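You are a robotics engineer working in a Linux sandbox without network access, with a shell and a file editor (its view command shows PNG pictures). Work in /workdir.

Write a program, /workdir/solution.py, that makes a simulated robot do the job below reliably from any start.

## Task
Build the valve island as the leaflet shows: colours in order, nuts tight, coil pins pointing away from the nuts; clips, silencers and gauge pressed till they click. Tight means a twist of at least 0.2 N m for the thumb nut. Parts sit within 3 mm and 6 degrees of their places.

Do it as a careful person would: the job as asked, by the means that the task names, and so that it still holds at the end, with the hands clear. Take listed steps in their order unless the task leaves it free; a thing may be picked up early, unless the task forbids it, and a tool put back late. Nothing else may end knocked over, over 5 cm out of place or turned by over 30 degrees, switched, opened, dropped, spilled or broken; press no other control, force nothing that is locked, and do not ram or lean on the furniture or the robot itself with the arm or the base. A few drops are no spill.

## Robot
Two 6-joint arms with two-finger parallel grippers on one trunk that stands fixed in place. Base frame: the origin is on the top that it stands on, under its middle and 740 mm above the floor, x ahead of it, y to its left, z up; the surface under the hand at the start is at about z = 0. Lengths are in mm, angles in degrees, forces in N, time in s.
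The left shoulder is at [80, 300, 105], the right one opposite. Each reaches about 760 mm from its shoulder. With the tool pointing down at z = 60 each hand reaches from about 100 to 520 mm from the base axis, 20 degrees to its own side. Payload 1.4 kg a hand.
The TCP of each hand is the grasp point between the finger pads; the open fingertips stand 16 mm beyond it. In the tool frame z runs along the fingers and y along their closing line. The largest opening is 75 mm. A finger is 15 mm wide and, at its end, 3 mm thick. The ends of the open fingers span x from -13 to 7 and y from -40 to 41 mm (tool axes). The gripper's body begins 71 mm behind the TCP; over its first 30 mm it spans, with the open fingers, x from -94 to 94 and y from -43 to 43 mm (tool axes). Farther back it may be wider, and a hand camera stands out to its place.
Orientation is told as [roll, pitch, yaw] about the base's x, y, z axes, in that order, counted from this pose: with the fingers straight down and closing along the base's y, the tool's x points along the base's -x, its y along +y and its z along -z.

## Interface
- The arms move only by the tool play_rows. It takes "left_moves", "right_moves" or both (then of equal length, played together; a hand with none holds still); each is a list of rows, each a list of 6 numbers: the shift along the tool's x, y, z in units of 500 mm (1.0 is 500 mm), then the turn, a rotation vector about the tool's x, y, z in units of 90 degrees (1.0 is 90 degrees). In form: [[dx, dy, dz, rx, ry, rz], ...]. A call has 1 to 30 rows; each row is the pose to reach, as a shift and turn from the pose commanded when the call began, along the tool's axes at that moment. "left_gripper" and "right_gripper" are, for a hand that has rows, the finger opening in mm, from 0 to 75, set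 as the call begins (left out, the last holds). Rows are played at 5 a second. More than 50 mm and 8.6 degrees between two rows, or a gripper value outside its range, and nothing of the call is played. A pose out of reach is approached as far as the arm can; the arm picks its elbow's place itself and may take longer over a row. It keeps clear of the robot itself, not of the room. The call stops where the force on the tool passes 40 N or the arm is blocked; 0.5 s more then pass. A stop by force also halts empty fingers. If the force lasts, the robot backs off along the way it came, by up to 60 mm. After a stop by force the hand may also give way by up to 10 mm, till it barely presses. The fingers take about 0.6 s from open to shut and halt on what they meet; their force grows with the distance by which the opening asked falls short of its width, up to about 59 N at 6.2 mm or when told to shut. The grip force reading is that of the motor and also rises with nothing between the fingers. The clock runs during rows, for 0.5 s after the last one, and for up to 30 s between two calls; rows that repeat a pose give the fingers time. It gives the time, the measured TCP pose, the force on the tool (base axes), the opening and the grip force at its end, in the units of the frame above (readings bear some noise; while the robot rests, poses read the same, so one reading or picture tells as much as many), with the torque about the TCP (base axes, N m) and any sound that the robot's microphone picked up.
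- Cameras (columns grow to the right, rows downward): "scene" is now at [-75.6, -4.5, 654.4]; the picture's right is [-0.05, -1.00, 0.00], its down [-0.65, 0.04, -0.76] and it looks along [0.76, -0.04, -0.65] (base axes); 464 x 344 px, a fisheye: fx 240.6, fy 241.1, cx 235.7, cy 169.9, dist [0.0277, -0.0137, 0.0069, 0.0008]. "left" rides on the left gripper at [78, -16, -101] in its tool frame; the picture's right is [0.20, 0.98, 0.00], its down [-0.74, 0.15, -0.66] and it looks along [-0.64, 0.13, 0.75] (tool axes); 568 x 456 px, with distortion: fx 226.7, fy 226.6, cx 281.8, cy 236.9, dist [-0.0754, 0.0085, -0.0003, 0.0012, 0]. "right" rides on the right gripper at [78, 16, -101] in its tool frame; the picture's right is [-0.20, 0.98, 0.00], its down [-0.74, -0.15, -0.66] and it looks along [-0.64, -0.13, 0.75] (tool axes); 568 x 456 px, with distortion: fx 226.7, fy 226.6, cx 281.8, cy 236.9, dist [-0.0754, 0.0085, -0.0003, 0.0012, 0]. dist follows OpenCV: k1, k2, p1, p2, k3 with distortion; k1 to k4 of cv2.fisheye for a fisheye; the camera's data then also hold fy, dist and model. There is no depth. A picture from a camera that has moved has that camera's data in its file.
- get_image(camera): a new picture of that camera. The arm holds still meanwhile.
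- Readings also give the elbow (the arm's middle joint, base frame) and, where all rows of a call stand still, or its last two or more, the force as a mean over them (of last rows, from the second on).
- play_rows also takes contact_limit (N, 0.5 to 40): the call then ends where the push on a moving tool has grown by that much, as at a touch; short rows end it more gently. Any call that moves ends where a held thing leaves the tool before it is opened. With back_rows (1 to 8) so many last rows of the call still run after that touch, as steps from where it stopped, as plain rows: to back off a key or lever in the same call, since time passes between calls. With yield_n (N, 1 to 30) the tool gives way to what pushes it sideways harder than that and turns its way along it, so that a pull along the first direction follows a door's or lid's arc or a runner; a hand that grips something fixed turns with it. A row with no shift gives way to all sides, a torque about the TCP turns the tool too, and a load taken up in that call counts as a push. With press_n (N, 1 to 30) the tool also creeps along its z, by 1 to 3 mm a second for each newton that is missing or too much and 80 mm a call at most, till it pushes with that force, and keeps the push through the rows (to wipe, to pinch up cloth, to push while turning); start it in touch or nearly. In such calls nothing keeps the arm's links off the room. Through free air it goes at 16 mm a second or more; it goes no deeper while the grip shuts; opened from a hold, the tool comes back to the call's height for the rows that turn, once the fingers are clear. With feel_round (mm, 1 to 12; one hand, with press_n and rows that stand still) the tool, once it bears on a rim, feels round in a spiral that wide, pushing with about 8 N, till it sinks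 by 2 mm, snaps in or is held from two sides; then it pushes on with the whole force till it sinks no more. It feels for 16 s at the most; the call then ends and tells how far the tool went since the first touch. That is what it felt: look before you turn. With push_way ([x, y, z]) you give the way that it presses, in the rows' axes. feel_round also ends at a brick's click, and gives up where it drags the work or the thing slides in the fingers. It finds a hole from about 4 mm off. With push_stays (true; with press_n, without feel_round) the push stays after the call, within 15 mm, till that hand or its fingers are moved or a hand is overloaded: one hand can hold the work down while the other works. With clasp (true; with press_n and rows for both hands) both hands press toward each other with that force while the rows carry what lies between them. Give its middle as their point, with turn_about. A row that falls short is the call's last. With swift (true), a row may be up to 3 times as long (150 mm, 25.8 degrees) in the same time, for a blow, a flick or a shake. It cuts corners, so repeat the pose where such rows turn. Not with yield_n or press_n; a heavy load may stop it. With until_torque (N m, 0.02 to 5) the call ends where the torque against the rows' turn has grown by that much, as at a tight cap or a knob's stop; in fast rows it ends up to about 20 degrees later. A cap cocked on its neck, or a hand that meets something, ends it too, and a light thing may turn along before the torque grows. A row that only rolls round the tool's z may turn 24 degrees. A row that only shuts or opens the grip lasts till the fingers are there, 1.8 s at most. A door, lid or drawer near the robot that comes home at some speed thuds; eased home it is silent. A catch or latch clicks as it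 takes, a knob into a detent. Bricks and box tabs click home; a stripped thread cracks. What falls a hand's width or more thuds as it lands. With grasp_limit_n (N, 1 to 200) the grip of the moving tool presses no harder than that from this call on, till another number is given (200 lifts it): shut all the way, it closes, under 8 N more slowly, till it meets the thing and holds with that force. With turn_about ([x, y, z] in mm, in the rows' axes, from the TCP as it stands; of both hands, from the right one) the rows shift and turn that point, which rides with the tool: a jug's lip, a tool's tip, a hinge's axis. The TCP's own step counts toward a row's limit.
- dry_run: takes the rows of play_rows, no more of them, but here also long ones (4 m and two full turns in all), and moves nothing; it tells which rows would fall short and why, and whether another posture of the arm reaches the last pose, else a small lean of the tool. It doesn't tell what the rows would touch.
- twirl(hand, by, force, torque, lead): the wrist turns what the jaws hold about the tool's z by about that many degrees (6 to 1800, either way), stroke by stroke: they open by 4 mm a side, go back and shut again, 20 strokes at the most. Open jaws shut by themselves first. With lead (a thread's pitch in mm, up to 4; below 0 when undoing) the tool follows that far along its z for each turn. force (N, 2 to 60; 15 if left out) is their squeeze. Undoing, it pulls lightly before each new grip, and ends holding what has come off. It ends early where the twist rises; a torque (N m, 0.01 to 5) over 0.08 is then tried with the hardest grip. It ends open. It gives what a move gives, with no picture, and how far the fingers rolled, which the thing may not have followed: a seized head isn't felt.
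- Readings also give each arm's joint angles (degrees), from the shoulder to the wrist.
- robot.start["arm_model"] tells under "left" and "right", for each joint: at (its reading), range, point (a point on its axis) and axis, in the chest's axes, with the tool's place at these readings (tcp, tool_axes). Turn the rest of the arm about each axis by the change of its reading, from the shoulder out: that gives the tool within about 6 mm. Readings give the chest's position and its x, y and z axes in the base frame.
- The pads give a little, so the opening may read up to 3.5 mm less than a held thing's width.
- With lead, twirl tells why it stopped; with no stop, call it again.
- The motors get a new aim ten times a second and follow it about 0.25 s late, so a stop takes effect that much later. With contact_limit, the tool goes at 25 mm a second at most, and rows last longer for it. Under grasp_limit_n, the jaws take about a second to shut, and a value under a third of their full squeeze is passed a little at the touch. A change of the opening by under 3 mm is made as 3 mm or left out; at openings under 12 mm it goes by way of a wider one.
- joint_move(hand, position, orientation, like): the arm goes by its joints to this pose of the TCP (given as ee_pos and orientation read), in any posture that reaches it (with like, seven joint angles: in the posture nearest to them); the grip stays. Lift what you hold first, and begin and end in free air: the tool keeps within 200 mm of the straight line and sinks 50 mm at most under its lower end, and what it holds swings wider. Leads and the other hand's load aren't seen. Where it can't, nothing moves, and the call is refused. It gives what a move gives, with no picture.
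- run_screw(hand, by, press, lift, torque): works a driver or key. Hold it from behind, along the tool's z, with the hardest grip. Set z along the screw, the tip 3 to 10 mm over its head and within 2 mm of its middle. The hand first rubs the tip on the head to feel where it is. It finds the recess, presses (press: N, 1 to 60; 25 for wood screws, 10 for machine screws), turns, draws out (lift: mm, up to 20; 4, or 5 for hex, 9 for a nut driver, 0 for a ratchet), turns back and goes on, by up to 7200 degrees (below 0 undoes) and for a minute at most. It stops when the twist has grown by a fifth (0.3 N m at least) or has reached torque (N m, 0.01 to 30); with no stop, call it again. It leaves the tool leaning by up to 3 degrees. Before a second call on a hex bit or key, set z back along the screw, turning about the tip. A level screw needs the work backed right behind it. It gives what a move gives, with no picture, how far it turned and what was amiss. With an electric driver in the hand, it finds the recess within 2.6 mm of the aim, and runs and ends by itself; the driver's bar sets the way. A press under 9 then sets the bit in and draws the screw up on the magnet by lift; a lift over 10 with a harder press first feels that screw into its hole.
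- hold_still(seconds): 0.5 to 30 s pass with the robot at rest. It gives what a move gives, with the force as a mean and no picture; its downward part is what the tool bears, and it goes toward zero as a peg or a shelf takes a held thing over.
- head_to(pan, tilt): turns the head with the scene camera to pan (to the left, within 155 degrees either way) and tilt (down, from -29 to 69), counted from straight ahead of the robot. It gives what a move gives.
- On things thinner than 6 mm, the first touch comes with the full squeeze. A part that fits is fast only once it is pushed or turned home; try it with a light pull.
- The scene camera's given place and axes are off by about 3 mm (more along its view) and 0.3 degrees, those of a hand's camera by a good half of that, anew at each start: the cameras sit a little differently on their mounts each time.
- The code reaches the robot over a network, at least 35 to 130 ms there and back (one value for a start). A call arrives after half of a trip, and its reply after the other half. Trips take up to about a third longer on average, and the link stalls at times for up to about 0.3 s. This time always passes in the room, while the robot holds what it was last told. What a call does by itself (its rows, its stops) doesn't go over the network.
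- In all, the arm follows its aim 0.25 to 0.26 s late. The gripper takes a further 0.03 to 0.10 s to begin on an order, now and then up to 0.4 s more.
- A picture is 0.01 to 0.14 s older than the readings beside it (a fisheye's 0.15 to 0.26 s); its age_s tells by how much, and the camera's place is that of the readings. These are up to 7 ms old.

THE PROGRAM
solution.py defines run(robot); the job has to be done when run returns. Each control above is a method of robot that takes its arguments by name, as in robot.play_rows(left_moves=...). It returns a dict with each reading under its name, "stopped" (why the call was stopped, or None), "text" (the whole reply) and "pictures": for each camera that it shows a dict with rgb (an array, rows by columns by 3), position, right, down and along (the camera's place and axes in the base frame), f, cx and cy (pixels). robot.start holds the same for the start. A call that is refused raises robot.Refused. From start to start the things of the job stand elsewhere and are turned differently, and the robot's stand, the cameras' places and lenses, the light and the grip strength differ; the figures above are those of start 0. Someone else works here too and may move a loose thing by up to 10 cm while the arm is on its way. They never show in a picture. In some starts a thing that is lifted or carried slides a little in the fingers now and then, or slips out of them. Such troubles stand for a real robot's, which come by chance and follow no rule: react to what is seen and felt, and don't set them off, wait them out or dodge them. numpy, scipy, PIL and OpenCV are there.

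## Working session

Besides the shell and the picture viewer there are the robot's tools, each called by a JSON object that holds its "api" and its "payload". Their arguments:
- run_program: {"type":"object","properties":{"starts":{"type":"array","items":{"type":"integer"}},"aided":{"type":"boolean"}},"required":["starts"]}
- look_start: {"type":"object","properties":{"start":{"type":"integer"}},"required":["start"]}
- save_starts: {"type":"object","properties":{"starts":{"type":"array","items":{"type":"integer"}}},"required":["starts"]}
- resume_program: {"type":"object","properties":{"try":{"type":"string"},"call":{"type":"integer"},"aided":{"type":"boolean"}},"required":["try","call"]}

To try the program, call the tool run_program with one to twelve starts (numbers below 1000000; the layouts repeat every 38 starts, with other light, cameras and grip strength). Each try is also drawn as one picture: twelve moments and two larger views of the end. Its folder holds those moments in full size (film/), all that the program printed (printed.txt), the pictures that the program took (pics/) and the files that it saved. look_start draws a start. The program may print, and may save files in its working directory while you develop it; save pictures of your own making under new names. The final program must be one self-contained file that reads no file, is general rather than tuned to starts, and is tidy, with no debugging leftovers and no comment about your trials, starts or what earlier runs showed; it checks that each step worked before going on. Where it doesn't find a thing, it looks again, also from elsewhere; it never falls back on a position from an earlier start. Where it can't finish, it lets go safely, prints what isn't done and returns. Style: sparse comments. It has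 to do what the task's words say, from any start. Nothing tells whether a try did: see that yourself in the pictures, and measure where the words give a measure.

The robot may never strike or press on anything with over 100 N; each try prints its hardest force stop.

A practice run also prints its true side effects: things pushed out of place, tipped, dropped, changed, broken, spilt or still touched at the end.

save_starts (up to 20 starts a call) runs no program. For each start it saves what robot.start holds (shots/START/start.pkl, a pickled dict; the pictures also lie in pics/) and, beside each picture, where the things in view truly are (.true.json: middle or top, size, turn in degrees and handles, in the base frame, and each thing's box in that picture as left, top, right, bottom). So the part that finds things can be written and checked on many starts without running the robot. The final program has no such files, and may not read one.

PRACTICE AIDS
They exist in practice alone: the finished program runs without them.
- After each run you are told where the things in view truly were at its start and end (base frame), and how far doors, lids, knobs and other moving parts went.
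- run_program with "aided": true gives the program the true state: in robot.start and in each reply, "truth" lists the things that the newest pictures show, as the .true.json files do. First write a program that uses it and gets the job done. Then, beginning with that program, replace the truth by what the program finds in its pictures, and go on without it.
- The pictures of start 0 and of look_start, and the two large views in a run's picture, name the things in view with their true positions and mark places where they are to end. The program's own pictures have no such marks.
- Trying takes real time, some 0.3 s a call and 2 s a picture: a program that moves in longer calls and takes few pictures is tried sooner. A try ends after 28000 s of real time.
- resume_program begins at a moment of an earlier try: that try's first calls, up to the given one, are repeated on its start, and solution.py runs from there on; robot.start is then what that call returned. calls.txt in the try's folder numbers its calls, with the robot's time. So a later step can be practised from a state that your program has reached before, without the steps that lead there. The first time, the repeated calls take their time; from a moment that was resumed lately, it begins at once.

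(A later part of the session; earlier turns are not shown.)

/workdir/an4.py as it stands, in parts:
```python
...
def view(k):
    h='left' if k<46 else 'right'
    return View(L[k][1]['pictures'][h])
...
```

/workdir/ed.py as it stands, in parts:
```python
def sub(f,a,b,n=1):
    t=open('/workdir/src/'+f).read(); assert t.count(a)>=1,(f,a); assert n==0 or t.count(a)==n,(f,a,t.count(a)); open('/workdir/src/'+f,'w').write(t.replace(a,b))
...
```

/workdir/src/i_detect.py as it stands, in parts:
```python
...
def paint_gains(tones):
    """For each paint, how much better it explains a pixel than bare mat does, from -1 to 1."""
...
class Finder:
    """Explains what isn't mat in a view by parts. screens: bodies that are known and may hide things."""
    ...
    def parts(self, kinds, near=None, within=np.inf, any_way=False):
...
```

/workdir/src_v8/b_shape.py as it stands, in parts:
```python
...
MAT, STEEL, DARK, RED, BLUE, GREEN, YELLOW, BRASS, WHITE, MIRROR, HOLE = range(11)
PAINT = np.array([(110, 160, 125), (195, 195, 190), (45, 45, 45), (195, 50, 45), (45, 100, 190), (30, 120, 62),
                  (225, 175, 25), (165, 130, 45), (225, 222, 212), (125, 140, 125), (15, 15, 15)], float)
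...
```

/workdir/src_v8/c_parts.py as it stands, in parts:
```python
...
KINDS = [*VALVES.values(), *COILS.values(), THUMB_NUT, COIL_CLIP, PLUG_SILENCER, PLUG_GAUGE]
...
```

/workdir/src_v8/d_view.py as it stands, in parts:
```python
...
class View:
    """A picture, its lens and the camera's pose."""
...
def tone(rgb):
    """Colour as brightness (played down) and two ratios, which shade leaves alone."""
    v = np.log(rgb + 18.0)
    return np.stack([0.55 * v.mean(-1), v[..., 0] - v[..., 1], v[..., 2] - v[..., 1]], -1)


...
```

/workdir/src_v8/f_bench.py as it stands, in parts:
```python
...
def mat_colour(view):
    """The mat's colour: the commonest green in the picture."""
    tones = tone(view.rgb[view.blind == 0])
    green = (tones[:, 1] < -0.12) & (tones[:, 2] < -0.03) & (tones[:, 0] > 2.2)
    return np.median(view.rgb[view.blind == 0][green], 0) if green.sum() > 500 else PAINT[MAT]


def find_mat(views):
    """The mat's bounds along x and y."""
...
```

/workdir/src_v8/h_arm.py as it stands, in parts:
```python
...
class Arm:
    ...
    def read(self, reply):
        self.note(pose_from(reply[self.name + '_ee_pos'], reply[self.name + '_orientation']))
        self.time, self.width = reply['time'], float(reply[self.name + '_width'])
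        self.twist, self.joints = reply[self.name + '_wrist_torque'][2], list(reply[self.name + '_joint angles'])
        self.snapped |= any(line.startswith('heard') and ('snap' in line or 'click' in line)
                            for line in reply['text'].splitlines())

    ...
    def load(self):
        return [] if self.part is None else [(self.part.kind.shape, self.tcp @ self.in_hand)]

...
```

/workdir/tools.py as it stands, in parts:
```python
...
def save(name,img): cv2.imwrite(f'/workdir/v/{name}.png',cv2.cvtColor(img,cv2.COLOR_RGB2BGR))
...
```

View /tmp/m306.png

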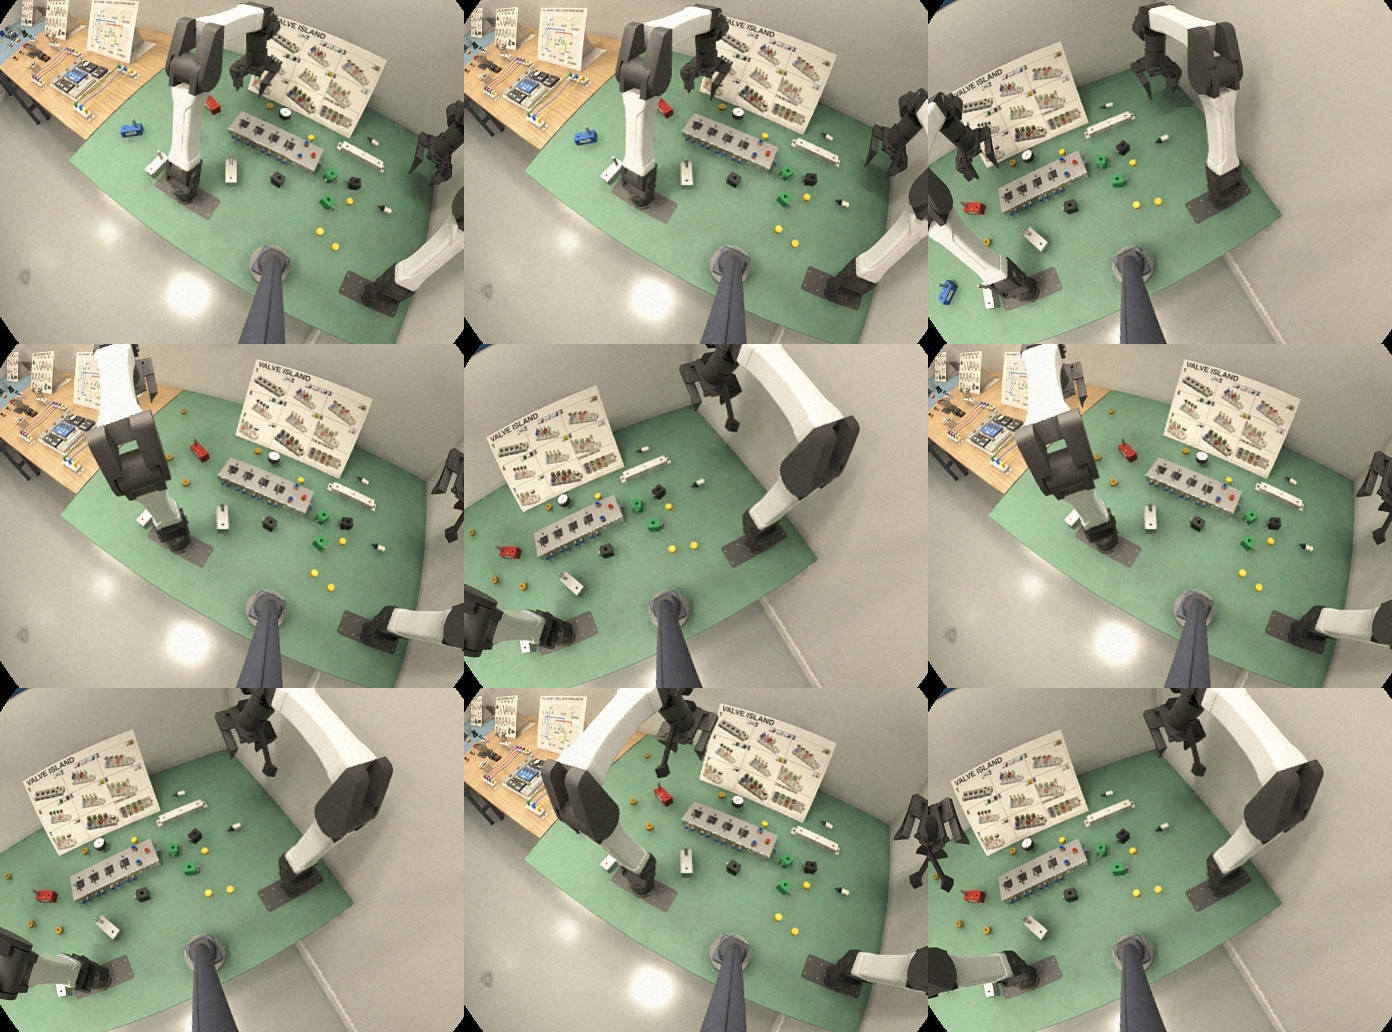

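View /tmp/m306b.png

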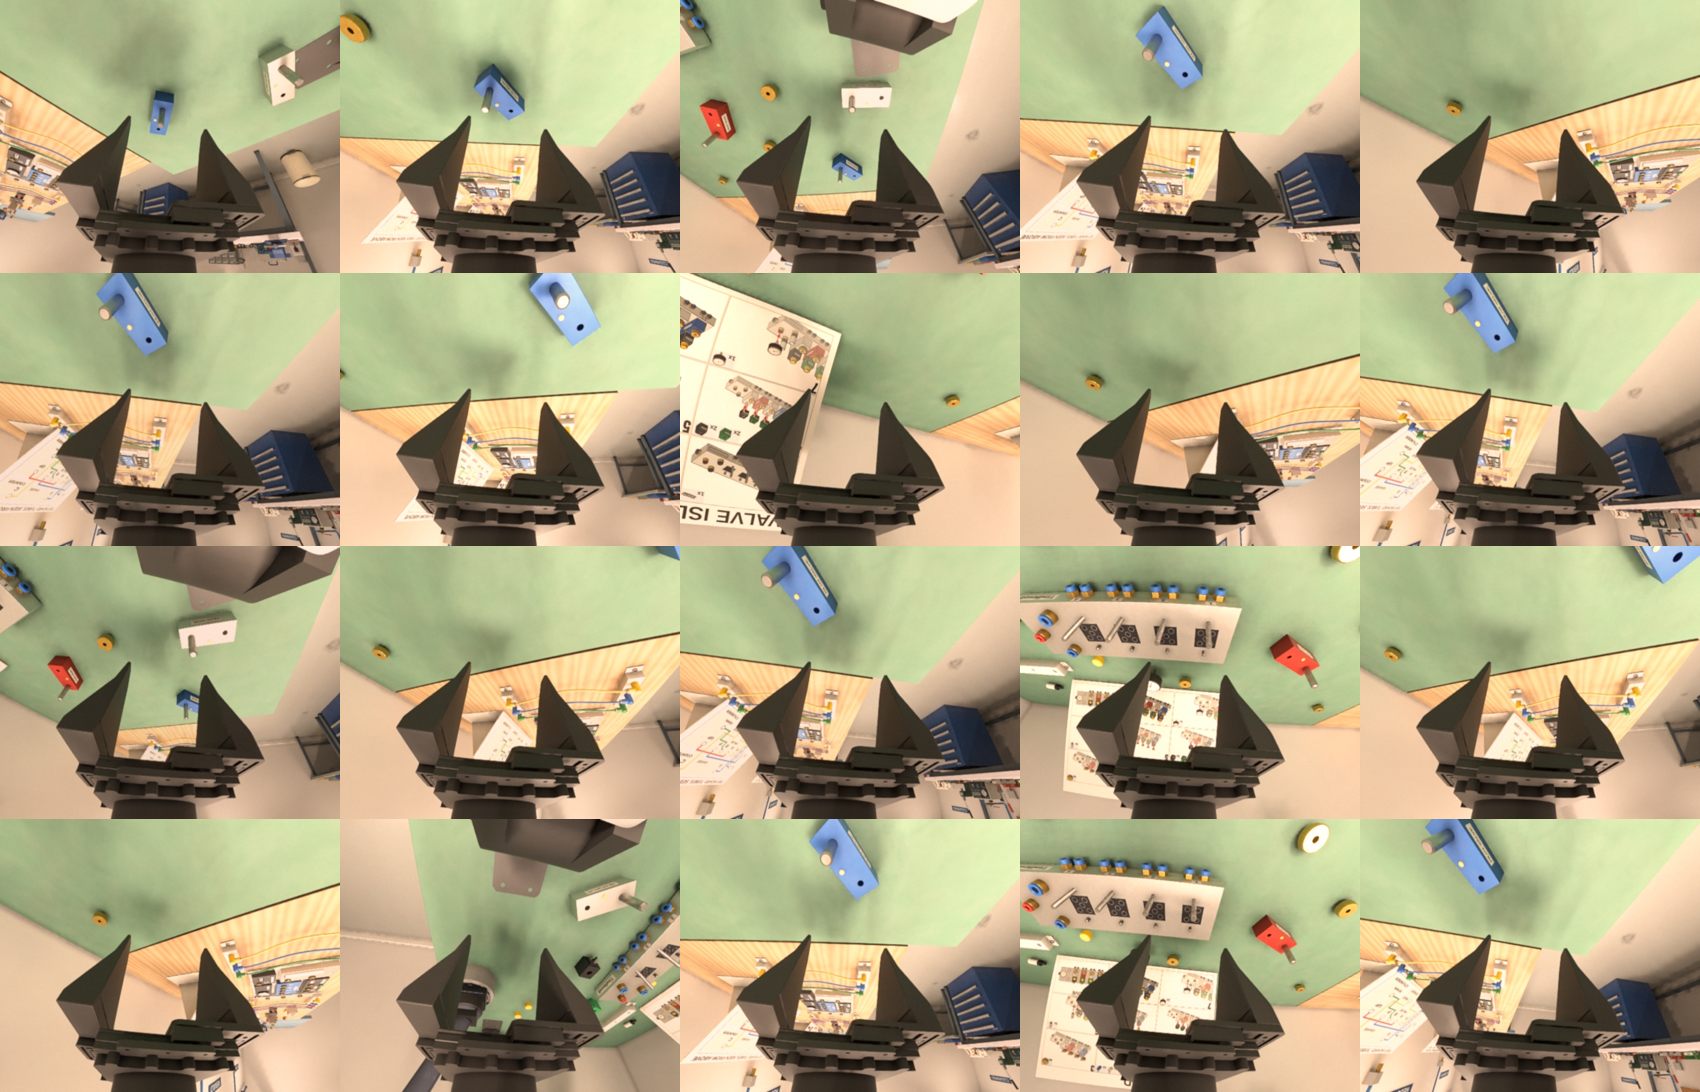

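```bash
cd /workdir; cat src/d_view.py | sed -n 1,110p; cat runs/023_start306/pics/047_left.json; sed -n 1,40p tools.py; grep -n "PAINT" src/a_geom.py src/b_shape.py src/c_parts.py | head
```

```text
# ---------------------------------------------------------------- pictures

GAMMA = 2.0
GLARE = 0.96  # seen more steeply than this, flat tops shine


class View:
    """A picture, its lens and the camera's pose."""

    def __init__(self, picture):
        self.rgb = np.asarray(picture['rgb'], np.float32)
        self.light = (self.rgb / 255) ** GAMMA
        self.size = np.array(self.rgb.shape[1::-1])
        self.focus = np.array([picture['f'], picture.get('fy', picture['f'])], float)
        self.centre = np.array([picture['cx'], picture['cy']], float)
        self.dist = np.r_[np.asarray(picture.get('dist', []), float), np.zeros(5)]
        self.fisheye = picture.get('model') == 'fisheye'
        u, _, vt = np.linalg.svd(np.array([picture['right'], picture['down'], picture['along']], float).T)
        self.pose = shift(picture['position'])
        self.pose[:3, :3] = u @ vt
        self.blind = np.zeros(self.rgb.shape[:2], np.uint8)

    def lens(self, local):
        d = self.dist
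        if self.fisheye:
            r = norm(local[..., :2], axis=-1) + 1e-9
            t = np.arctan2(r, local[..., 2])
            flat = local[..., :2] * (t * np.polyval([d[3], d[2], d[1], d[0], 1], t * t) / r)[..., None]
        else:
            x, y = np.moveaxis(local[..., :2] / np.maximum(local[..., 2:], 1.0), -1, 0)
            r2 = x * x + y * y
            k = np.polyval([d[4], d[1], d[0], 1], r2)
            flat = np.stack([x * k + 2 * d[2] * x * y + d[3] * (r2 + 2 * x * x),
                             y * k + d[2] * (r2 + 2 * y * y) + 2 * d[3] * x * y], -1)
        return np.clip(flat * self.focus + self.centre, -9e3, 9e3)

    def pixels(self, points):
        return self.lens(apply(inv(self.pose), points))

    def rays(self, pixels):
        K = np.array([[self.focus[0], 0, self.centre[0]], [0, self.focus[1], self.centre[1]], [0, 0, 1]])
        pixels = np.asarray(pixels, float).reshape(-1, 1, 2)
        if self.fisheye:
            flat = cv2.fisheye.undistortPoints(pixels, K, self.dist[:4])
        else:
            flat = cv2.undistortPointsIter(pixels, K, self.dist[:5], None, None, (3, 20, 1e-4))
        return unit(np.c_[flat[:, 0], np.ones(len(flat))]) @ self.pose[:3, :3].T

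    def at_height(self, pixels, z):
        rays, eye = self.rays(pixels), self.pose[:3, 3]
        return eye + rays * ((z - eye[2]) / np.minimum(rays[:, 2], -0.05))[:, None]

    def inside(self, pixels, border=3):
        ok = ((pixels >= border) & (pixels <= self.size - 1 - border)).all(-1)
        return ok & (nearest(self.blind, pixels) == 0)


def nearest(image, pixels):
    p = np.rint(pixels).astype(int)
    return image[np.clip(p[..., 1], 0, image.shape[0] - 1), np.clip(p[..., 0], 0, image.shape[1] - 1)]


def sample(image, pixels):
    grid = pixels.reshape(-1, pixels.shape[-2], 2).astype(np.float32)
    out = cv2.remap(image, grid, None, cv2.INTER_LINEAR, borderMode=cv2.BORDER_REPLICATE)
    return out.reshape(pixels.shape[:-1] + image.shape[2:])


def tone(rgb):
    """Colour as brightness (played down) and two ratios, which shade leaves alone."""
    v = np.log(rgb + 18.0)
    return np.stack([0.55 * v.mean(-1), v[..., 0] - v[..., 1], v[..., 2] - v[..., 1]], -1)


class Edges:
    """The edges of a shape that a view shows, with the change of colour expected across them."""

    def __init__(self, view, shape, pose, others=(), silhouette=False):
        eye = view.pose[:3, 3]
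        points, tangents, shown = shape.outline(apply(inv(pose), eye))
        world = apply(pose, points)
        pixels = view.pixels(world)
        ids = np.flatnonzero(shown & view.inside(pixels))
        world, pixels, tangents = world[ids], pixels[ids], tangents[ids] @ pose[:3, :3].T
        along = view.pixels(world + 0.1 * tangents) - pixels
        reach = norm(world - eye, axis=1)
        rays = (world - eye) / reach[:, None]
        aside = unit(np.cross(rays, tangents))
        normals = unit(along[:, ::-1] * [-1, 1])
        aside *= np.sign(((view.pixels(world + 0.1 * aside) - pixels) * normals).sum(1))[:, None]
        step = 1.3 / view.focus[0] * aside
        depth, paint, body = cast([(shape, pose), *others], eye, unit(np.concatenate([rays, rays - step, rays + step])))
        depth, paint, body = depth.reshape(3, -1), paint.reshape(3, -1), body.reshape(3, -1)
        hidden = (depth[0] < reach - 1.0) | ((body[1:] > 0) & (depth[1:] < reach - 4)).any(0)
        keep = ~hidden & (body[1:] == 0).any(0) & (norm(np.cross(rays, tangents), axis=1) > 0.25)
        if silhouette:
            keep &= (body[1:] != 0).any(0)
        self.ids, self.points, self.pixels, self.normals = ids[keep], points[ids[keep]], pixels[keep], normals[keep]
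        self.paint, self.body = paint[1:, keep], body[1:, keep]
        change = tone(PAINT[self.paint[1]]) - tone(PAINT[self.paint[0]])
        change[(self.paint == HOLE).any(0), 1:] = 0
        self.sure = (self.paint != MIRROR).all(0) & (norm(change, axis=1) > 0.15)
        self.change, self.matt = unit(change), (rays[keep, 2] > -GLARE) | (shape.radius > 100) | silhouette
        apart = norm(along[keep], axis=1) * 10 * shape.spacing
        self.weight = np.where(self.sure, 1.0, 0.4) * np.clip(apart / 3, 0.1, 1)

    def profile(self, view, pixels, reach):
        """Edge strength, and plain contrast, at half-pixel steps along each normal."""
        steps = np.arange(-reach - 1, reach + 1.1, 0.5)
        line = pixels[:, None] + steps[None, :, None] * self.normals[:, None]
{"position": [257.6, 478.6, 218.7], "right": [-0.6521, -0.7574, 0.0336], "down": [-0.4798, 0.4465, 0.7552], "along": [-0.587, 0.4764, -0.6546], "f": 226.7, "cx": 281.8, "cy": 236.9, "fy": 226.6, "dist": [-0.0754, 0.0085, -0.0003, 0.0012, 0], "model": "radial", "age_s": 0.095}import pickle, json, numpy as np, cv2
def load(n): return pickle.load(open(f'/workdir/shots/{n}/start.pkl','rb'))
def save(name,img): cv2.imwrite(f'/workdir/v/{name}.png',cv2.cvtColor(img,cv2.COLOR_RGB2BGR))
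def up(img,k): return cv2.resize(img,None,fx=k,fy=k,interpolation=cv2.INTER_CUBIC)
def grid(ims,n):
    h=max(i.shape[0] for i in ims); w=max(i.shape[1] for i in ims)
    R=(len(ims)+n-1)//n
    o=np.zeros((R*h,n*w,3),np.uint8)
    for k,i in enumerate(ims): o[(k//n)*h:(k//n)*h+i.shape[0],(k%n)*w:(k%n)*w+i.shape[1]]=i
    return o
def plot(series,w=600,h=300,title='',line=False):
    im=np.full((h,w,3),255,np.uint8)
    xs=np.concatenate([np.asarray(s[0],float) for s in series]); ys=np.concatenate([np.asarray(s[1],float) for s in series])
    x0,x1,y0,y1=xs.min(),xs.max()+1e-9,ys.min(),ys.max()+1e-9
    f=lambda x,y:(int(45+(x-x0)/(x1-x0)*(w-55)),int(h-20-(y-y0)/(y1-y0)*(h-40)))
    for t in np.linspace(0,1,5):
        x=x0+t*(x1-x0); y=y0+t*(y1-y0)
        cv2.line(im,f(x,y0),f(x,y1),(225,)*3); cv2.line(im,f(x0,y),f(x1,y),(225,)*3)
        cv2.putText(im,'%.3g'%x,(f(x,y0)[0]-20,h-5),0,.35,(0,0,0)); cv2.putText(im,'%.3g'%y,(2,f(x0,y)[1]),0,.35,(0,0,0))
    cols=[(200,0,0),(0,0,220),(0,150,0),(200,120,0),(150,0,150),(0,150,150)]
    for k,s in enumerate(series):
        pts=[f(x,y) for x,y in zip(s[0],s[1])]
        for p in pts: cv2.circle(im,p,2,cols[k%6],-1)
        if line: cv2.polylines(im,[np.array(pts)],False,cols[k%6])
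    cv2.putText(im,title,(50,12),0,.45,(0,0,0))
    return im
src/b_shape.py:4:PAINT = np.array([(110, 160, 125), (195, 195, 190), (45, 45, 45), (195, 50, 45), (45, 100, 190), (30, 120, 62),
```

```bash
cd /workdir; grep -n "def mat_colour" -A14 src/*.py; grep -n "def find_mat" -A32 src/f_bench.py; cat > d306.py <<'E'
from dev import *
import json
def V(f):
    p=json.load(open(f+'.json')); p['rgb']=cv2.imread(f+'.png')[...,::-1]; return View(p)
d='runs/023_start306/pics/'
print('mat',find_mat([V(d+n) for n in ('000_scene','003_scene','006_scene','015_scene','018_scene')]))
for n in ('047_left','067_left','072_left','003_scene'):
    v=V(d+n); print(n,mat_colour(v))
    F=Finder(v,[],np.array([[-40,700],[-750,720.]]),2000 if v.fisheye else 460)
    m=(v.rgb[...,2]>v.rgb[...,0]+50)&(v.rgb[...,2]>150)
    t=tone(F.rgb[m]); print(np.percentile(t,[10,50,90],axis=0), np.median(v.rgb[m],0), paint_gains(t).mean(0))
    for p in F.parts(KINDS,np.array([141,606,0.]),100): print('  ',p.kind.name,p.rest,p.centre,p.quality)
E
python d306.py
```

```text
src/f_bench.py:46:def mat_colour(view):
src/f_bench.py-47-    """The mat's colour: the commonest green in the picture."""
src/f_bench.py-48-    tones = tone(view.rgb[view.blind == 0])
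src/f_bench.py-49-    green = (tones[:, 1] < -0.12) & (tones[:, 2] < -0.03) & (tones[:, 0] > 2.2)
src/f_bench.py-50-    return np.median(view.rgb[view.blind == 0][green], 0) if green.sum() > 500 else PAINT[MAT]
src/f_bench.py-51-
src/f_bench.py-52-
src/f_bench.py-53-def find_mat(views):
src/f_bench.py-54-    """The mat's bounds along x and y."""
src/f_bench.py-55-    mat = 0
src/f_bench.py-56-    for view in views:
src/f_bench.py-57-        plan, known = plan_view(view, 0.0)
src/f_bench.py-58-        mat = mat + known * (norm((tone(plan) - tone(mat_colour(view)))[..., 1:], axis=2) < 0.13)
src/f_bench.py-59-    mat = cv2.morphologyEx((mat > 0).astype(np.uint8), cv2.MORPH_OPEN, np.ones((5, 5)))
src/f_bench.py-60-    rows, columns = (np.flatnonzero(mat.sum(k) > 40) for k in (1, 0))
53:def find_mat(views):
54-    """The mat's bounds along x and y."""
55-    mat = 0
56-    for view in views:
57-        plan, known = plan_view(view, 0.0)
58-        mat = mat + known * (norm((tone(plan) - tone(mat_colour(view)))[..., 1:], axis=2) < 0.13)
59-    mat = cv2.morphologyEx((mat > 0).astype(np.uint8), cv2.MORPH_OPEN, np.ones((5, 5)))
60-    rows, columns = (np.flatnonzero(mat.sum(k) > 40) for k in (1, 0))
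61-    return np.array([PLAN_X[rows[[0, -1]]], PLAN_Y[columns[[0, -1]]]])
62-
63-
64-def find_leaflet(view, manifold):
65-    spread = spread_about(inv(LEAFLET_LEAN), (25, 25, 1, 0.3, 0.7, 3))
66-    fits = [Fit(view, LEAFLET, manifold @ shift(x, y, 4) @ LEAFLET_LEAN, spread, reaches=(6, 4, 3, 2))
67-            for x in (150, 180) for y in range(-120, 121, 30)]
68-    return max(fits, key=lambda fit: fit.score)
69-
70-
71-def find_rail(view):
72-    fits = [Fit(view, RAIL, pose @ shift(0, y), [12, 12, 1, 0.1, 0.1, 5], reaches=(3, 2, 1.5))
73-            for pose in guess_poses(view, RAIL, 19.0, range(-10, 11, 5)) for y in (-16, 0, 16)]
74-    return max(fits, key=lambda fit: fit.score)
mat [[ -84.  738.]
 [-437.  760.]]
047_left [110. 160. 125.]
[[ 2.7  -0.24  0.21]
 [ 2.8  -0.2   0.27]
 [ 2.82 -0.17  0.3 ]] [112. 141. 183.] [0.   0.05 0.11 0.02 0.99 0.   0.64 0.53 0.07 0.11 0.48]
   silver valve 2 [191.73 558.35  16.  ] 0.2629096944185135
   silver valve 2 [ 92.46 416.45  16.36] 0.35400634678638215
067_left [110. 160. 125.]
[[ 2.77 -0.19  0.24]
 [ 2.85 -0.17  0.26]
 [ 2.87 -0.13  0.27]] [128. 155. 205.] [0.   0.05 0.11 0.02 0.77 0.   0.97 0.86 0.07 0.12 0.44]
   silver valve 1 [155.95 564.42  16.13] 0.31628914515819606
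   silver valve 4 [200.92 586.4   37.72] 0.44254907105830205
   silver valve 4 [257.84 493.3   38.06] 0.24617201235846903
   silver valve 1 [ 75.86 614.    16.08] 0.23608357901056715
072_left [110. 160. 125.]
[[ 2.82 -0.21  0.23]
 [ 2.88 -0.19  0.25]
 [ 2.91 -0.17  0.28]] [136. 167. 222.] [0.   0.05 0.1  0.02 0.89 0.   0.91 0.73 0.07 0.12 0.35]
   silver valve 4 [116.79 570.26  38.04] 0.38514339977640205
   silver valve 2 [177.46 658.33  16.04] 0.3299332944134732
003_scene [127. 156. 122.]
[[ 2.72 -0.45  0.15]
 [ 2.81 -0.4   0.24]
 [ 2.88 -0.29  0.33]] [112. 151. 200.] [0.   0.01 0.02 0.   1.01 0.   0.04 0.02 0.02 0.03 0.04]
   blue valve 0 [139.59 610.58  34.21] 0.9034600110773225
```

```bash
cd /workdir; python - <<'E'
from ed import *
sub('f_bench.py','''    green = (tones[:, 1] < -0.12) & (tones[:, 2] < -0.03) & (tones[:, 0] > 2.2)
    return np.median(view.rgb[view.blind == 0][green], 0) if green.sum() > 500 else PAINT[MAT]
''','''    green = (tones[:, 1] < -0.12) & (tones[:, 2] < -0.03) & (tones[:, 0] > 2.2)
    warm_green = (tones[:, 1] < -0.01) & (tones[:, 1] + tones[:, 2] < -0.25) & (tones[:, 0] > 2.2)
    if green.sum() < 0.4 * warm_green.sum():
        green |= warm_green
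    return np.median(view.rgb[view.blind == 0][green], 0) if green.sum() > 500 else PAINT[MAT]
''')
E
python build.py; (python lint.py | grep -v "unused local") ; cat > d306b.py <<'E'
from dev import *
import os
from multiprocessing import Pool
def one(d):
    out=[]
    for cam in ('left','right','scene'):
        fs=sorted(glob.glob(d+f'/pics/*_{cam}.png')); fs=fs[::max(len(fs)//14,1)]
        r=[]
        for f in fs:
            t=tone(cv2.imread(f)[::3,::3,::-1].astype(np.float32)).reshape(-1,3)
            g=(t[:,1]<-.12)&(t[:,2]<-.03)&(t[:,0]>2.2); w=(t[:,1]<-.01)&(t[:,1]+t[:,2]<-.25)&(t[:,0]>2.2)
            r.append((g.sum()<.4*w.sum(),np.median(t[g|w,1]) if (g|w).any() else 0))
        r=np.array(r); out.append(f'{cam} {int(r[:,0].sum())}/{len(r)} t1 {np.median(r[:,1]):.2f}')
    fs=glob.glob(d+'/pics/*.json'); m=[os.path.getmtime(f) for f in fs]
    return d[-8:]+' '+' | '.join(out)+' | '+open(d+'/calls.txt').read().strip().split('\n')[-1][:30]+f' span {(max(m)-min(m))/60:.0f} min'
with Pool(6) as p: print('\n'.join(p.map(one,sorted(glob.glob('runs/023_*')))))
E
python d306b.py & python d306.py; wait
```

```text
2485 lines
unused globals []
never read []
never set ['Refused', 'default_rng', 'get_image', 'head_to', 'hold_still', 'joint_move', 'normal', 'play_rows', 'start', 'suppress']
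long lines []
start300 left 0/17 t1 -0.25 | right 0/17 t1 -0.23 | scene 0/5 t1 -0.27 | 753 1834.4 s play_rows span 0 min
start301 left 0/17 t1 -0.24 | right 0/14 t1 -0.31 | scene 0/10 t1 -0.30 | 860 1957.9 s play_rows span 0 min
start302 left 0/8 t1 -0.24 | right 0/15 t1 -0.23 | scene 0/5 t1 -0.25 | 766 1750.8 s play_rows span 0 min
start303 left 0/15 t1 -0.24 | right 0/16 t1 -0.25 | scene 0/19 t1 -0.25 | 1004 2378.1 s play_rows span 0 min
start304 left 0/15 t1 -0.24 | right 0/15 t1 -0.22 | scene 0/11 t1 -0.23 | 846 1963.3 s play_rows span 0 min
start305 left 0/15 t1 -0.19 | right 0/19 t1 -0.26 | scene 0/5 t1 -0.20 | 758 1784.8 s play_rows span 0 min
start306 left 15/15 t1 -0.07 | right 0/12 t1 -0.22 | scene 0/9 t1 -0.18 | 126 417.2 s play_rows span 0 min
start307 left 0/16 t1 -0.28 | right 0/16 t1 -0.25 | scene 0/9 t1 -0.31 | 940 2273.8 s play_rows span 0 min
start308 left 0/14 t1 -0.21 | right 0/16 t1 -0.19 | scene 0/9 t1 -0.21 | 792 1880.7 s play_rows span 0 min
start309 left 0/18 t1 -0.16 | right 0/15 t1 -0.17 | scene 0/6 t1 -0.19 | 806 1850.9 s play_rows span 0 min
start310 left 0/23 t1 -0.19 | right 0/15 t1 -0.22 | scene 0/8 t1 -0.26 | 893 2091.9 s play_rows span 0 min
start311 left 0/14 t1 -0.15 | right 0/15 t1 -0.20 | scene 0/7 t1 -0.25 | 807 2022.8 s play_rows span 0 min
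mat [[ -84.  738.]
 [-437.  760.]]
047_left [182. 196. 146.]
[[ 2.57 -0.47  0.25]
 [ 2.66 -0.44  0.31]
 [ 2.69 -0.41  0.33]] [112. 141. 183.] [0.   0.   0.   0.   1.01 0.   0.   0.   0.   0.   0.  ]
   blue valve 0 [145.27 586.93  34.71] 0.9126405515134088
067_left [201. 215. 161.]
[[ 2.59 -0.43  0.27]
 [ 2.67 -0.41  0.29]
 [ 2.69 -0.38  0.3 ]] [128. 155. 205.] [0.   0.   0.   0.   1.01 0.   0.   0.   0.   0.   0.01]
   blue valve 0 [150.11 587.94  34.87] 0.9267984604011873
   silencer 0 [230.55 670.95   8.64] 0.2506368331292222
072_left [193. 208. 154.]
[[ 2.66 -0.45  0.27]
 [ 2.72 -0.43  0.3 ]
 [ 2.74 -0.41  0.32]] [136. 167. 222.] [0.   0.   0.   0.   1.01 0.   0.   0.   0.   0.   0.  ]
   blue valve 0 [149.95 588.87  37.5 ] 0.9431864983880222
003_scene [127. 156. 122.]
[[ 2.72 -0.45  0.15]
 [ 2.81 -0.4   0.24]
 [ 2.88 -0.29  0.33]] [112. 151. 200.] [0.   0.01 0.02 0.   1.01 0.   0.04 0.02 0.02 0.03 0.04]
   blue valve 0 [139.59 610.58  34.21] 0.9034600110773225
```

```bash
cd /workdir; tail -n +760 runs/023_start303/calls.txt | head -190 | awk '{printf "%s:%s:%s ", $1,$2,substr($4,1,6)}'; echo; python - <<'E'
from PIL import Image, ImageDraw
import glob
fs=sorted(glob.glob('runs/023_start303/pics/*.png'),key=lambda f:int(f.split('/')[-1].split('_')[0]))
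fs=[f for f in fs if 790<=int(f.split('/')[-1].split('_')[0])<=945][:42]
W=Image.new('RGB',(284*7,228*6))
for i,f in enumerate(fs):
    im=Image.open(f).convert('RGB').resize((284,228)); ImageDraw.Draw(im).text((3,3),f.split('/')[-1],fill=(255,0,0)); W.paste(im,((i%7)*284,(i//7)*228))
W.save('/tmp/m303.png'); print(len(fs))
E
```

```text
760:1882.4:play_r 761:1882.5:get_im 762:1887.1:play_r 763:1887.2:get_im 764:1890.9:play_r 765:1893.3:play_r 766:1895.7:play_r 767:1896.9:play_r 768:1897.0:get_im 769:1900.5:play_r 770:1902.1:play_r 771:1903.7:play_r 772:1905.4:play_r 773:1907.0:play_r 774:1908.2:play_r 775:1909.4:play_r 776:1910.8:play_r 777:1910.9:get_im 778:1913.7:joint_ 779:1914.8:play_r 780:1917.5:play_r 781:1919.1:head_t 782:1920.2:hold_s 783:1920.3:get_im 784:1922.2:head_t 785:1923.3:hold_s 786:1923.4:get_im 787:1925.8:play_r 788:1928.1:play_r 789:1929.9:head_t 790:1931.0:hold_s 791:1931.1:get_im 792:1932.9:head_t 793:1934.0:hold_s 794:1934.1:get_im 795:1936.8:play_r 796:1938.3:play_r 797:1941.1:play_r 798:1941.2:get_im 799:1946.2:play_r 800:1947.6:play_r 801:1949.5:play_r 802:1949.6:get_im 803:1953.1:play_r 804:1953.2:get_im 805:1956.4:play_r 806:1958.7:play_r 807:1958.8:get_im 808:1961.1:play_r 809:1961.2:get_im 810:1963.5:play_r 811:1967.0:play_r 812:1967.1:get_im 813:1971.1:play_r 814:1974.1:play_r 815:1974.2:get_im 816:1979.1:play_r 817:1979.2:get_im 818:1982.0:play_r 819:1984.9:play_r 820:1985.0:get_im 821:1989.4:play_r 822:1991.8:play_r 823:1992.0:get_im 824:1994.5:play_r 825:1996.3:play_r 826:1996.4:get_im 827:1998.7:play_r 828:2001.7:play_r 829:2001.8:get_im 830:2006.6:play_r 831:2006.7:get_im 832:2009.5:play_r 833:2013.6:play_r 834:2013.7:get_im 835:2018.5:play_r 836:2021.0:play_r 837:2021.1:get_im 838:2023.7:play_r 839:2026.5:play_r 840:2026.6:get_im 841:2035.6:play_r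 842:2035.7:get_im 843:2043.8:play_r 844:2043.9:get_im 845:2052.5:play_r 846:2052.6:get_im 847:2056.7:play_r 848:2056.8:get_im 849:2060.0:play_r 850:2060.1:get_im 851:2063.9:play_r 852:2067.2:play_r 853:2067.3:get_im 854:2072.8:play_r 855:2073.8:play_r 856:2075.6:head_t 857:2076.7:hold_s 858:2076.8:get_im 859:2078.6:head_t 860:2079.7:hold_s 861:2079.8:get_im 862:2082.2:play_r 863:2084.5:play_r 864:2086.3:head_t 865:2087.4:hold_s 866:2087.5:get_im 867:2089.3:head_t 868:2090.4:hold_s 869:2090.5:get_im 870:2093.1:play_r 871:2095.1:play_r 872:2095.2:get_im 873:2098.3:play_r 874:2098.4:get_im 875:2101.9:play_r 876:2102.0:get_im 877:2104.6:play_r 878:2107.0:play_r 879:2107.1:get_im 880:2113.1:play_r 881:2116.5:play_r 882:2116.6:get_im 883:2121.3:play_r 884:2121.4:get_im 885:2125.0:play_r 886:2125.1:get_im 887:2129.8:play_r 888:2131.9:play_r 889:2132.0:get_im 890:2134.6:play_r 891:2134.7:get_im 892:2136.9:play_r 893:2139.2:play_r 894:2139.3:get_im 895:2143.7:play_r 896:2143.8:get_im 897:2147.6:play_r 898:2150.4:play_r 899:2150.6:get_im 900:2156.1:play_r 901:2156.2:get_im 902:2159.1:play_r 903:2159.2:get_im 904:2161.9:play_r 905:2164.2:play_r 906:2164.3:get_im 907:2168.4:play_r 908:2168.6:get_im 909:2176.9:play_r 910:2177.1:get_im 911:2183.1:play_r 912:2183.2:get_im 913:2188.8:play_r 914:2191.6:play_r 915:2191.7:get_im 916:2197.4:play_r 917:2198.4:play_r 918:2200.2:head_t 919:2201.3:hold_s 920:2201.4:get_im 921:2203.2:head_t 922:2204.3:hold_s 923:2204.4:get_im 924:2207.0:play_r 925:2209.3:play_r 926:2211.0:head_t 927:2212.1:hold_s 928:2212.2:get_im 929:2214.0:head_t 930:2215.1:hold_s 931:2215.2:get_im 932:2217.9:play_r 933:2219.9:play_r 934:2220.0:get_im 935:2222.9:play_r 936:2223.0:get_im 937:2226.8:play_r 938:2226.9:get_im 939:2229.5:play_r 940:2231.9:play_r 941:2232.0:get_im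 942:2236.6:play_r 943:2240.2:play_r 944:2240.3:get_im 945:2244.9:play_r 946:2245.0:get_im 947:2249.0:play_r 948:2249.1:get_im 949:2253.5:play_r 
42
```

View /tmp/m303.png

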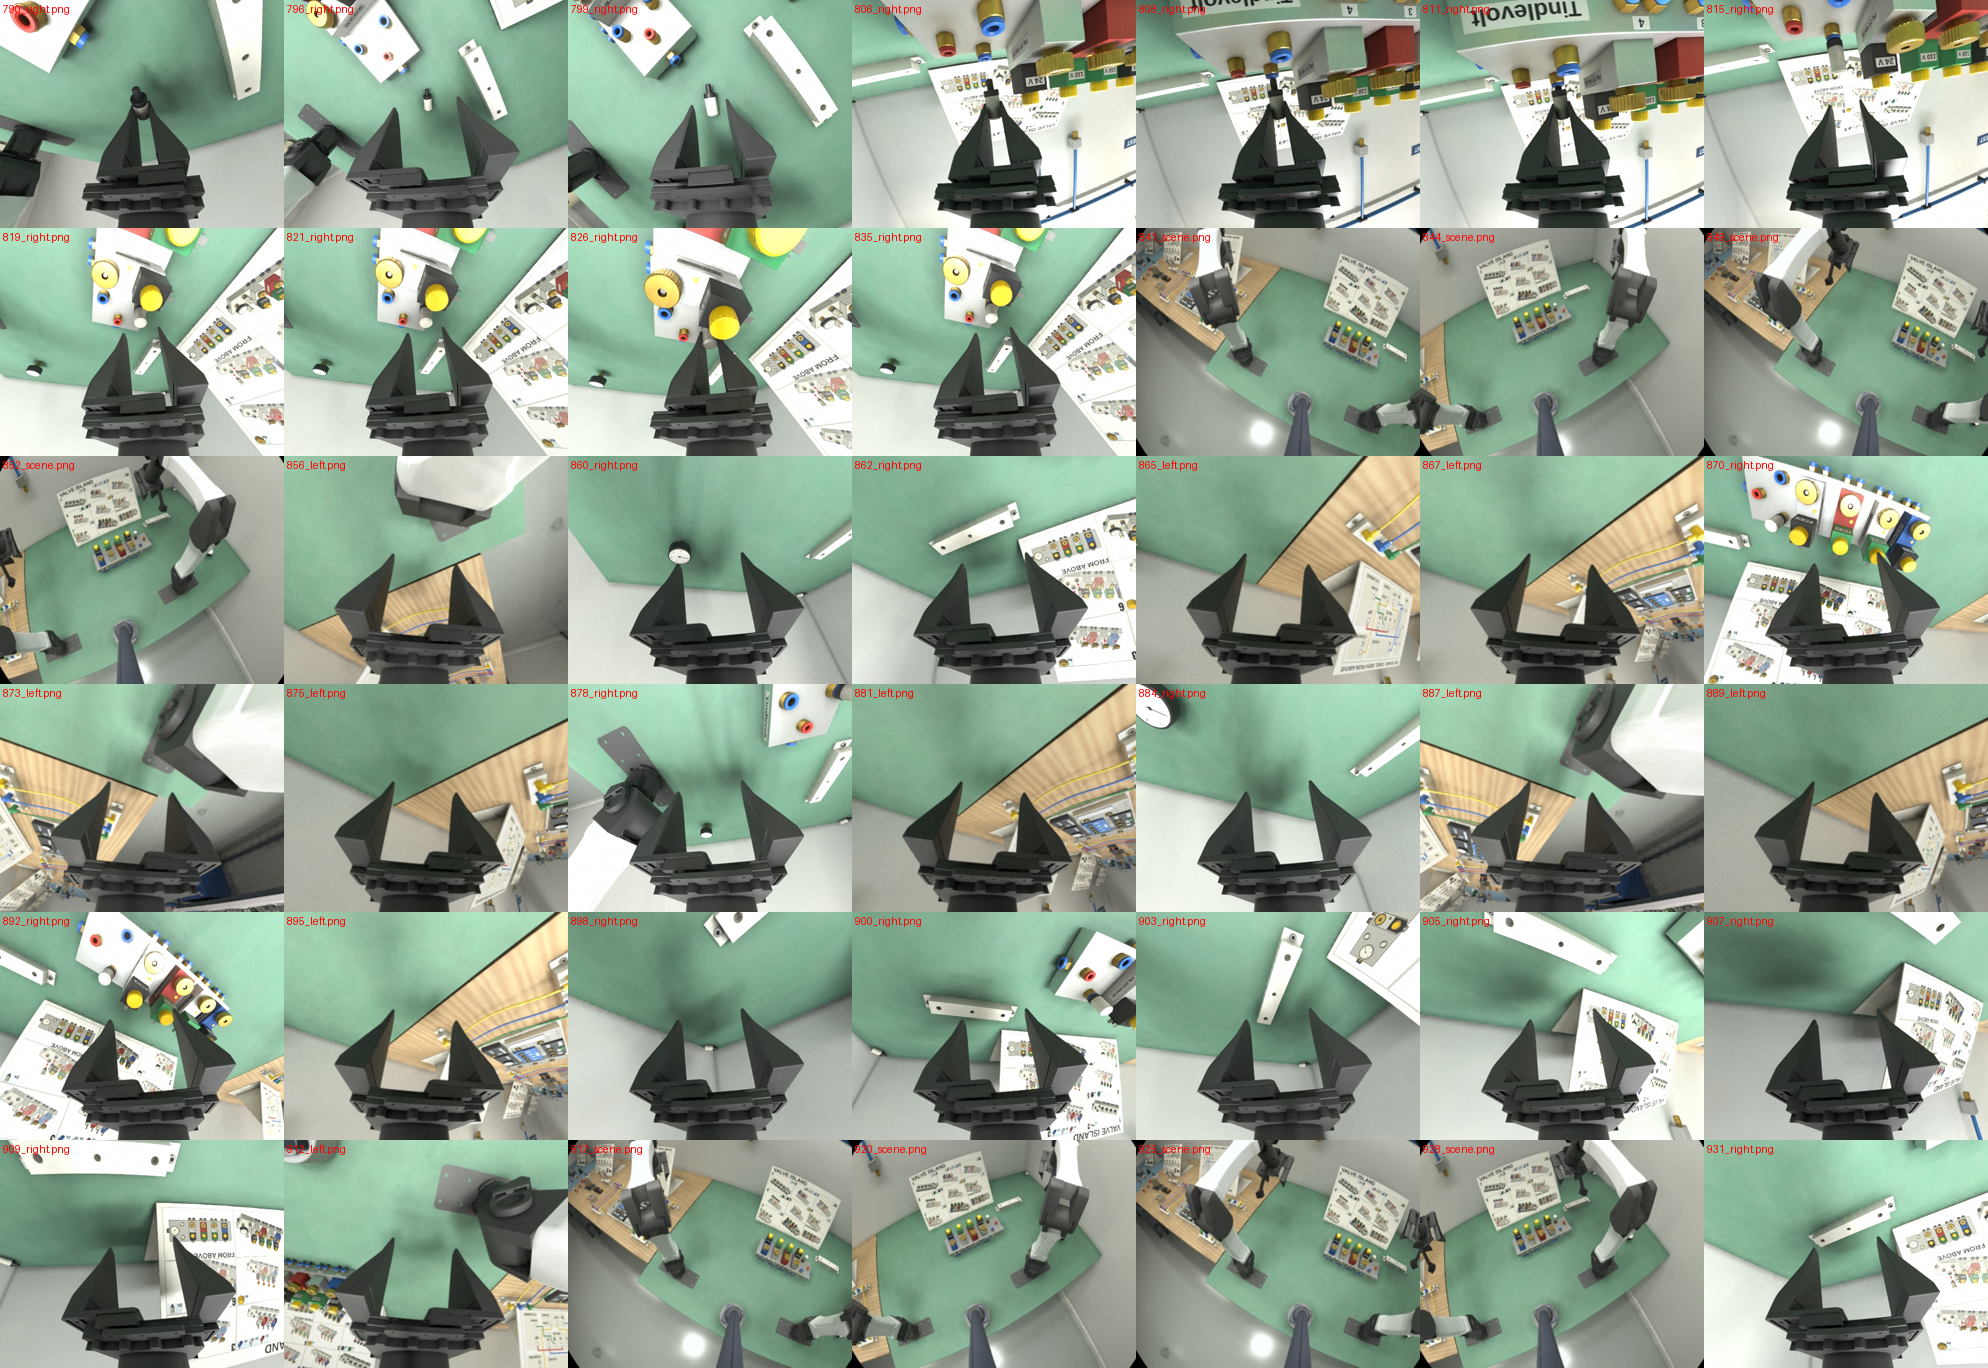

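```bash
cd /workdir; python - <<'E'
from PIL import Image, ImageDraw
import glob
fs=sorted(glob.glob('runs/023_start303/pics/*.png'),key=lambda f:int(f.split('/')[-1].split('_')[0]))
fs=[f for f in fs if int(f.split('/')[-1].split('_')[0])<=790]
fs=[f for f in fs if '003_sc' in f or '006_sc' in f]+fs[-18:]
W=Image.new('RGB',(380*5,305*4))
for i,f in enumerate(fs):
    im=Image.open(f).convert('RGB').resize((380,305)); ImageDraw.Draw(im).text((3,3),f.split('/')[-1],fill=(255,0,0)); W.paste(im,((i%5)*380,(i//5)*305))
W.save('/tmp/m303.png'); print(len(fs))
E
sed -n 680,740p runs/023_start303/calls.txt | awk '{printf "%s:%s:%s ", $1,$2,substr($4,1,6)}'
```

```text
20
680:1722.7:play_r 681:1724.1:play_r 682:1728.6:play_r 683:1728.7:get_im 684:1732.5:play_r 685:1732.6:get_im 686:1735.7:play_r 687:1738.1:play_r 688:1739.5:play_r 689:1739.6:get_im 690:1741.9:play_r 691:1743.5:play_r 692:1745.1:play_r 693:1746.1:play_r 694:1747.3:play_r 695:1748.7:play_r 696:1748.8:get_im 697:1751.5:play_r 698:1753.7:play_r 699:1753.8:get_im 700:1757.4:play_r 701:1760.8:play_r 702:1760.9:get_im 703:1764.6:play_r 704:1765.8:play_r 705:1767.2:play_r 706:1771.8:play_r 707:1771.8:get_im 708:1775.6:play_r 709:1775.7:get_im 710:1777.6:play_r 711:1777.7:get_im 712:1780.1:play_r 713:1781.7:play_r 714:1783.3:play_r 715:1784.5:play_r 716:1785.7:play_r 717:1787.1:play_r 718:1787.2:get_im 719:1789.6:play_r 720:1793.4:play_r 721:1793.5:get_im 722:1799.4:play_r 723:1799.5:get_im 724:1804.9:play_r 725:1805.0:get_im 726:1808.7:play_r 727:1811.1:play_r 728:1813.5:play_r 729:1814.7:play_r 730:1816.1:play_r 731:1822.9:play_r 732:1824.1:play_r 733:1824.2:get_im 734:1827.5:play_r 735:1829.1:play_r 736:1830.5:play_r 737:1831.9:play_r 738:1833.9:play_r 739:1834.0:get_im 740:1836.3:play_r 
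```

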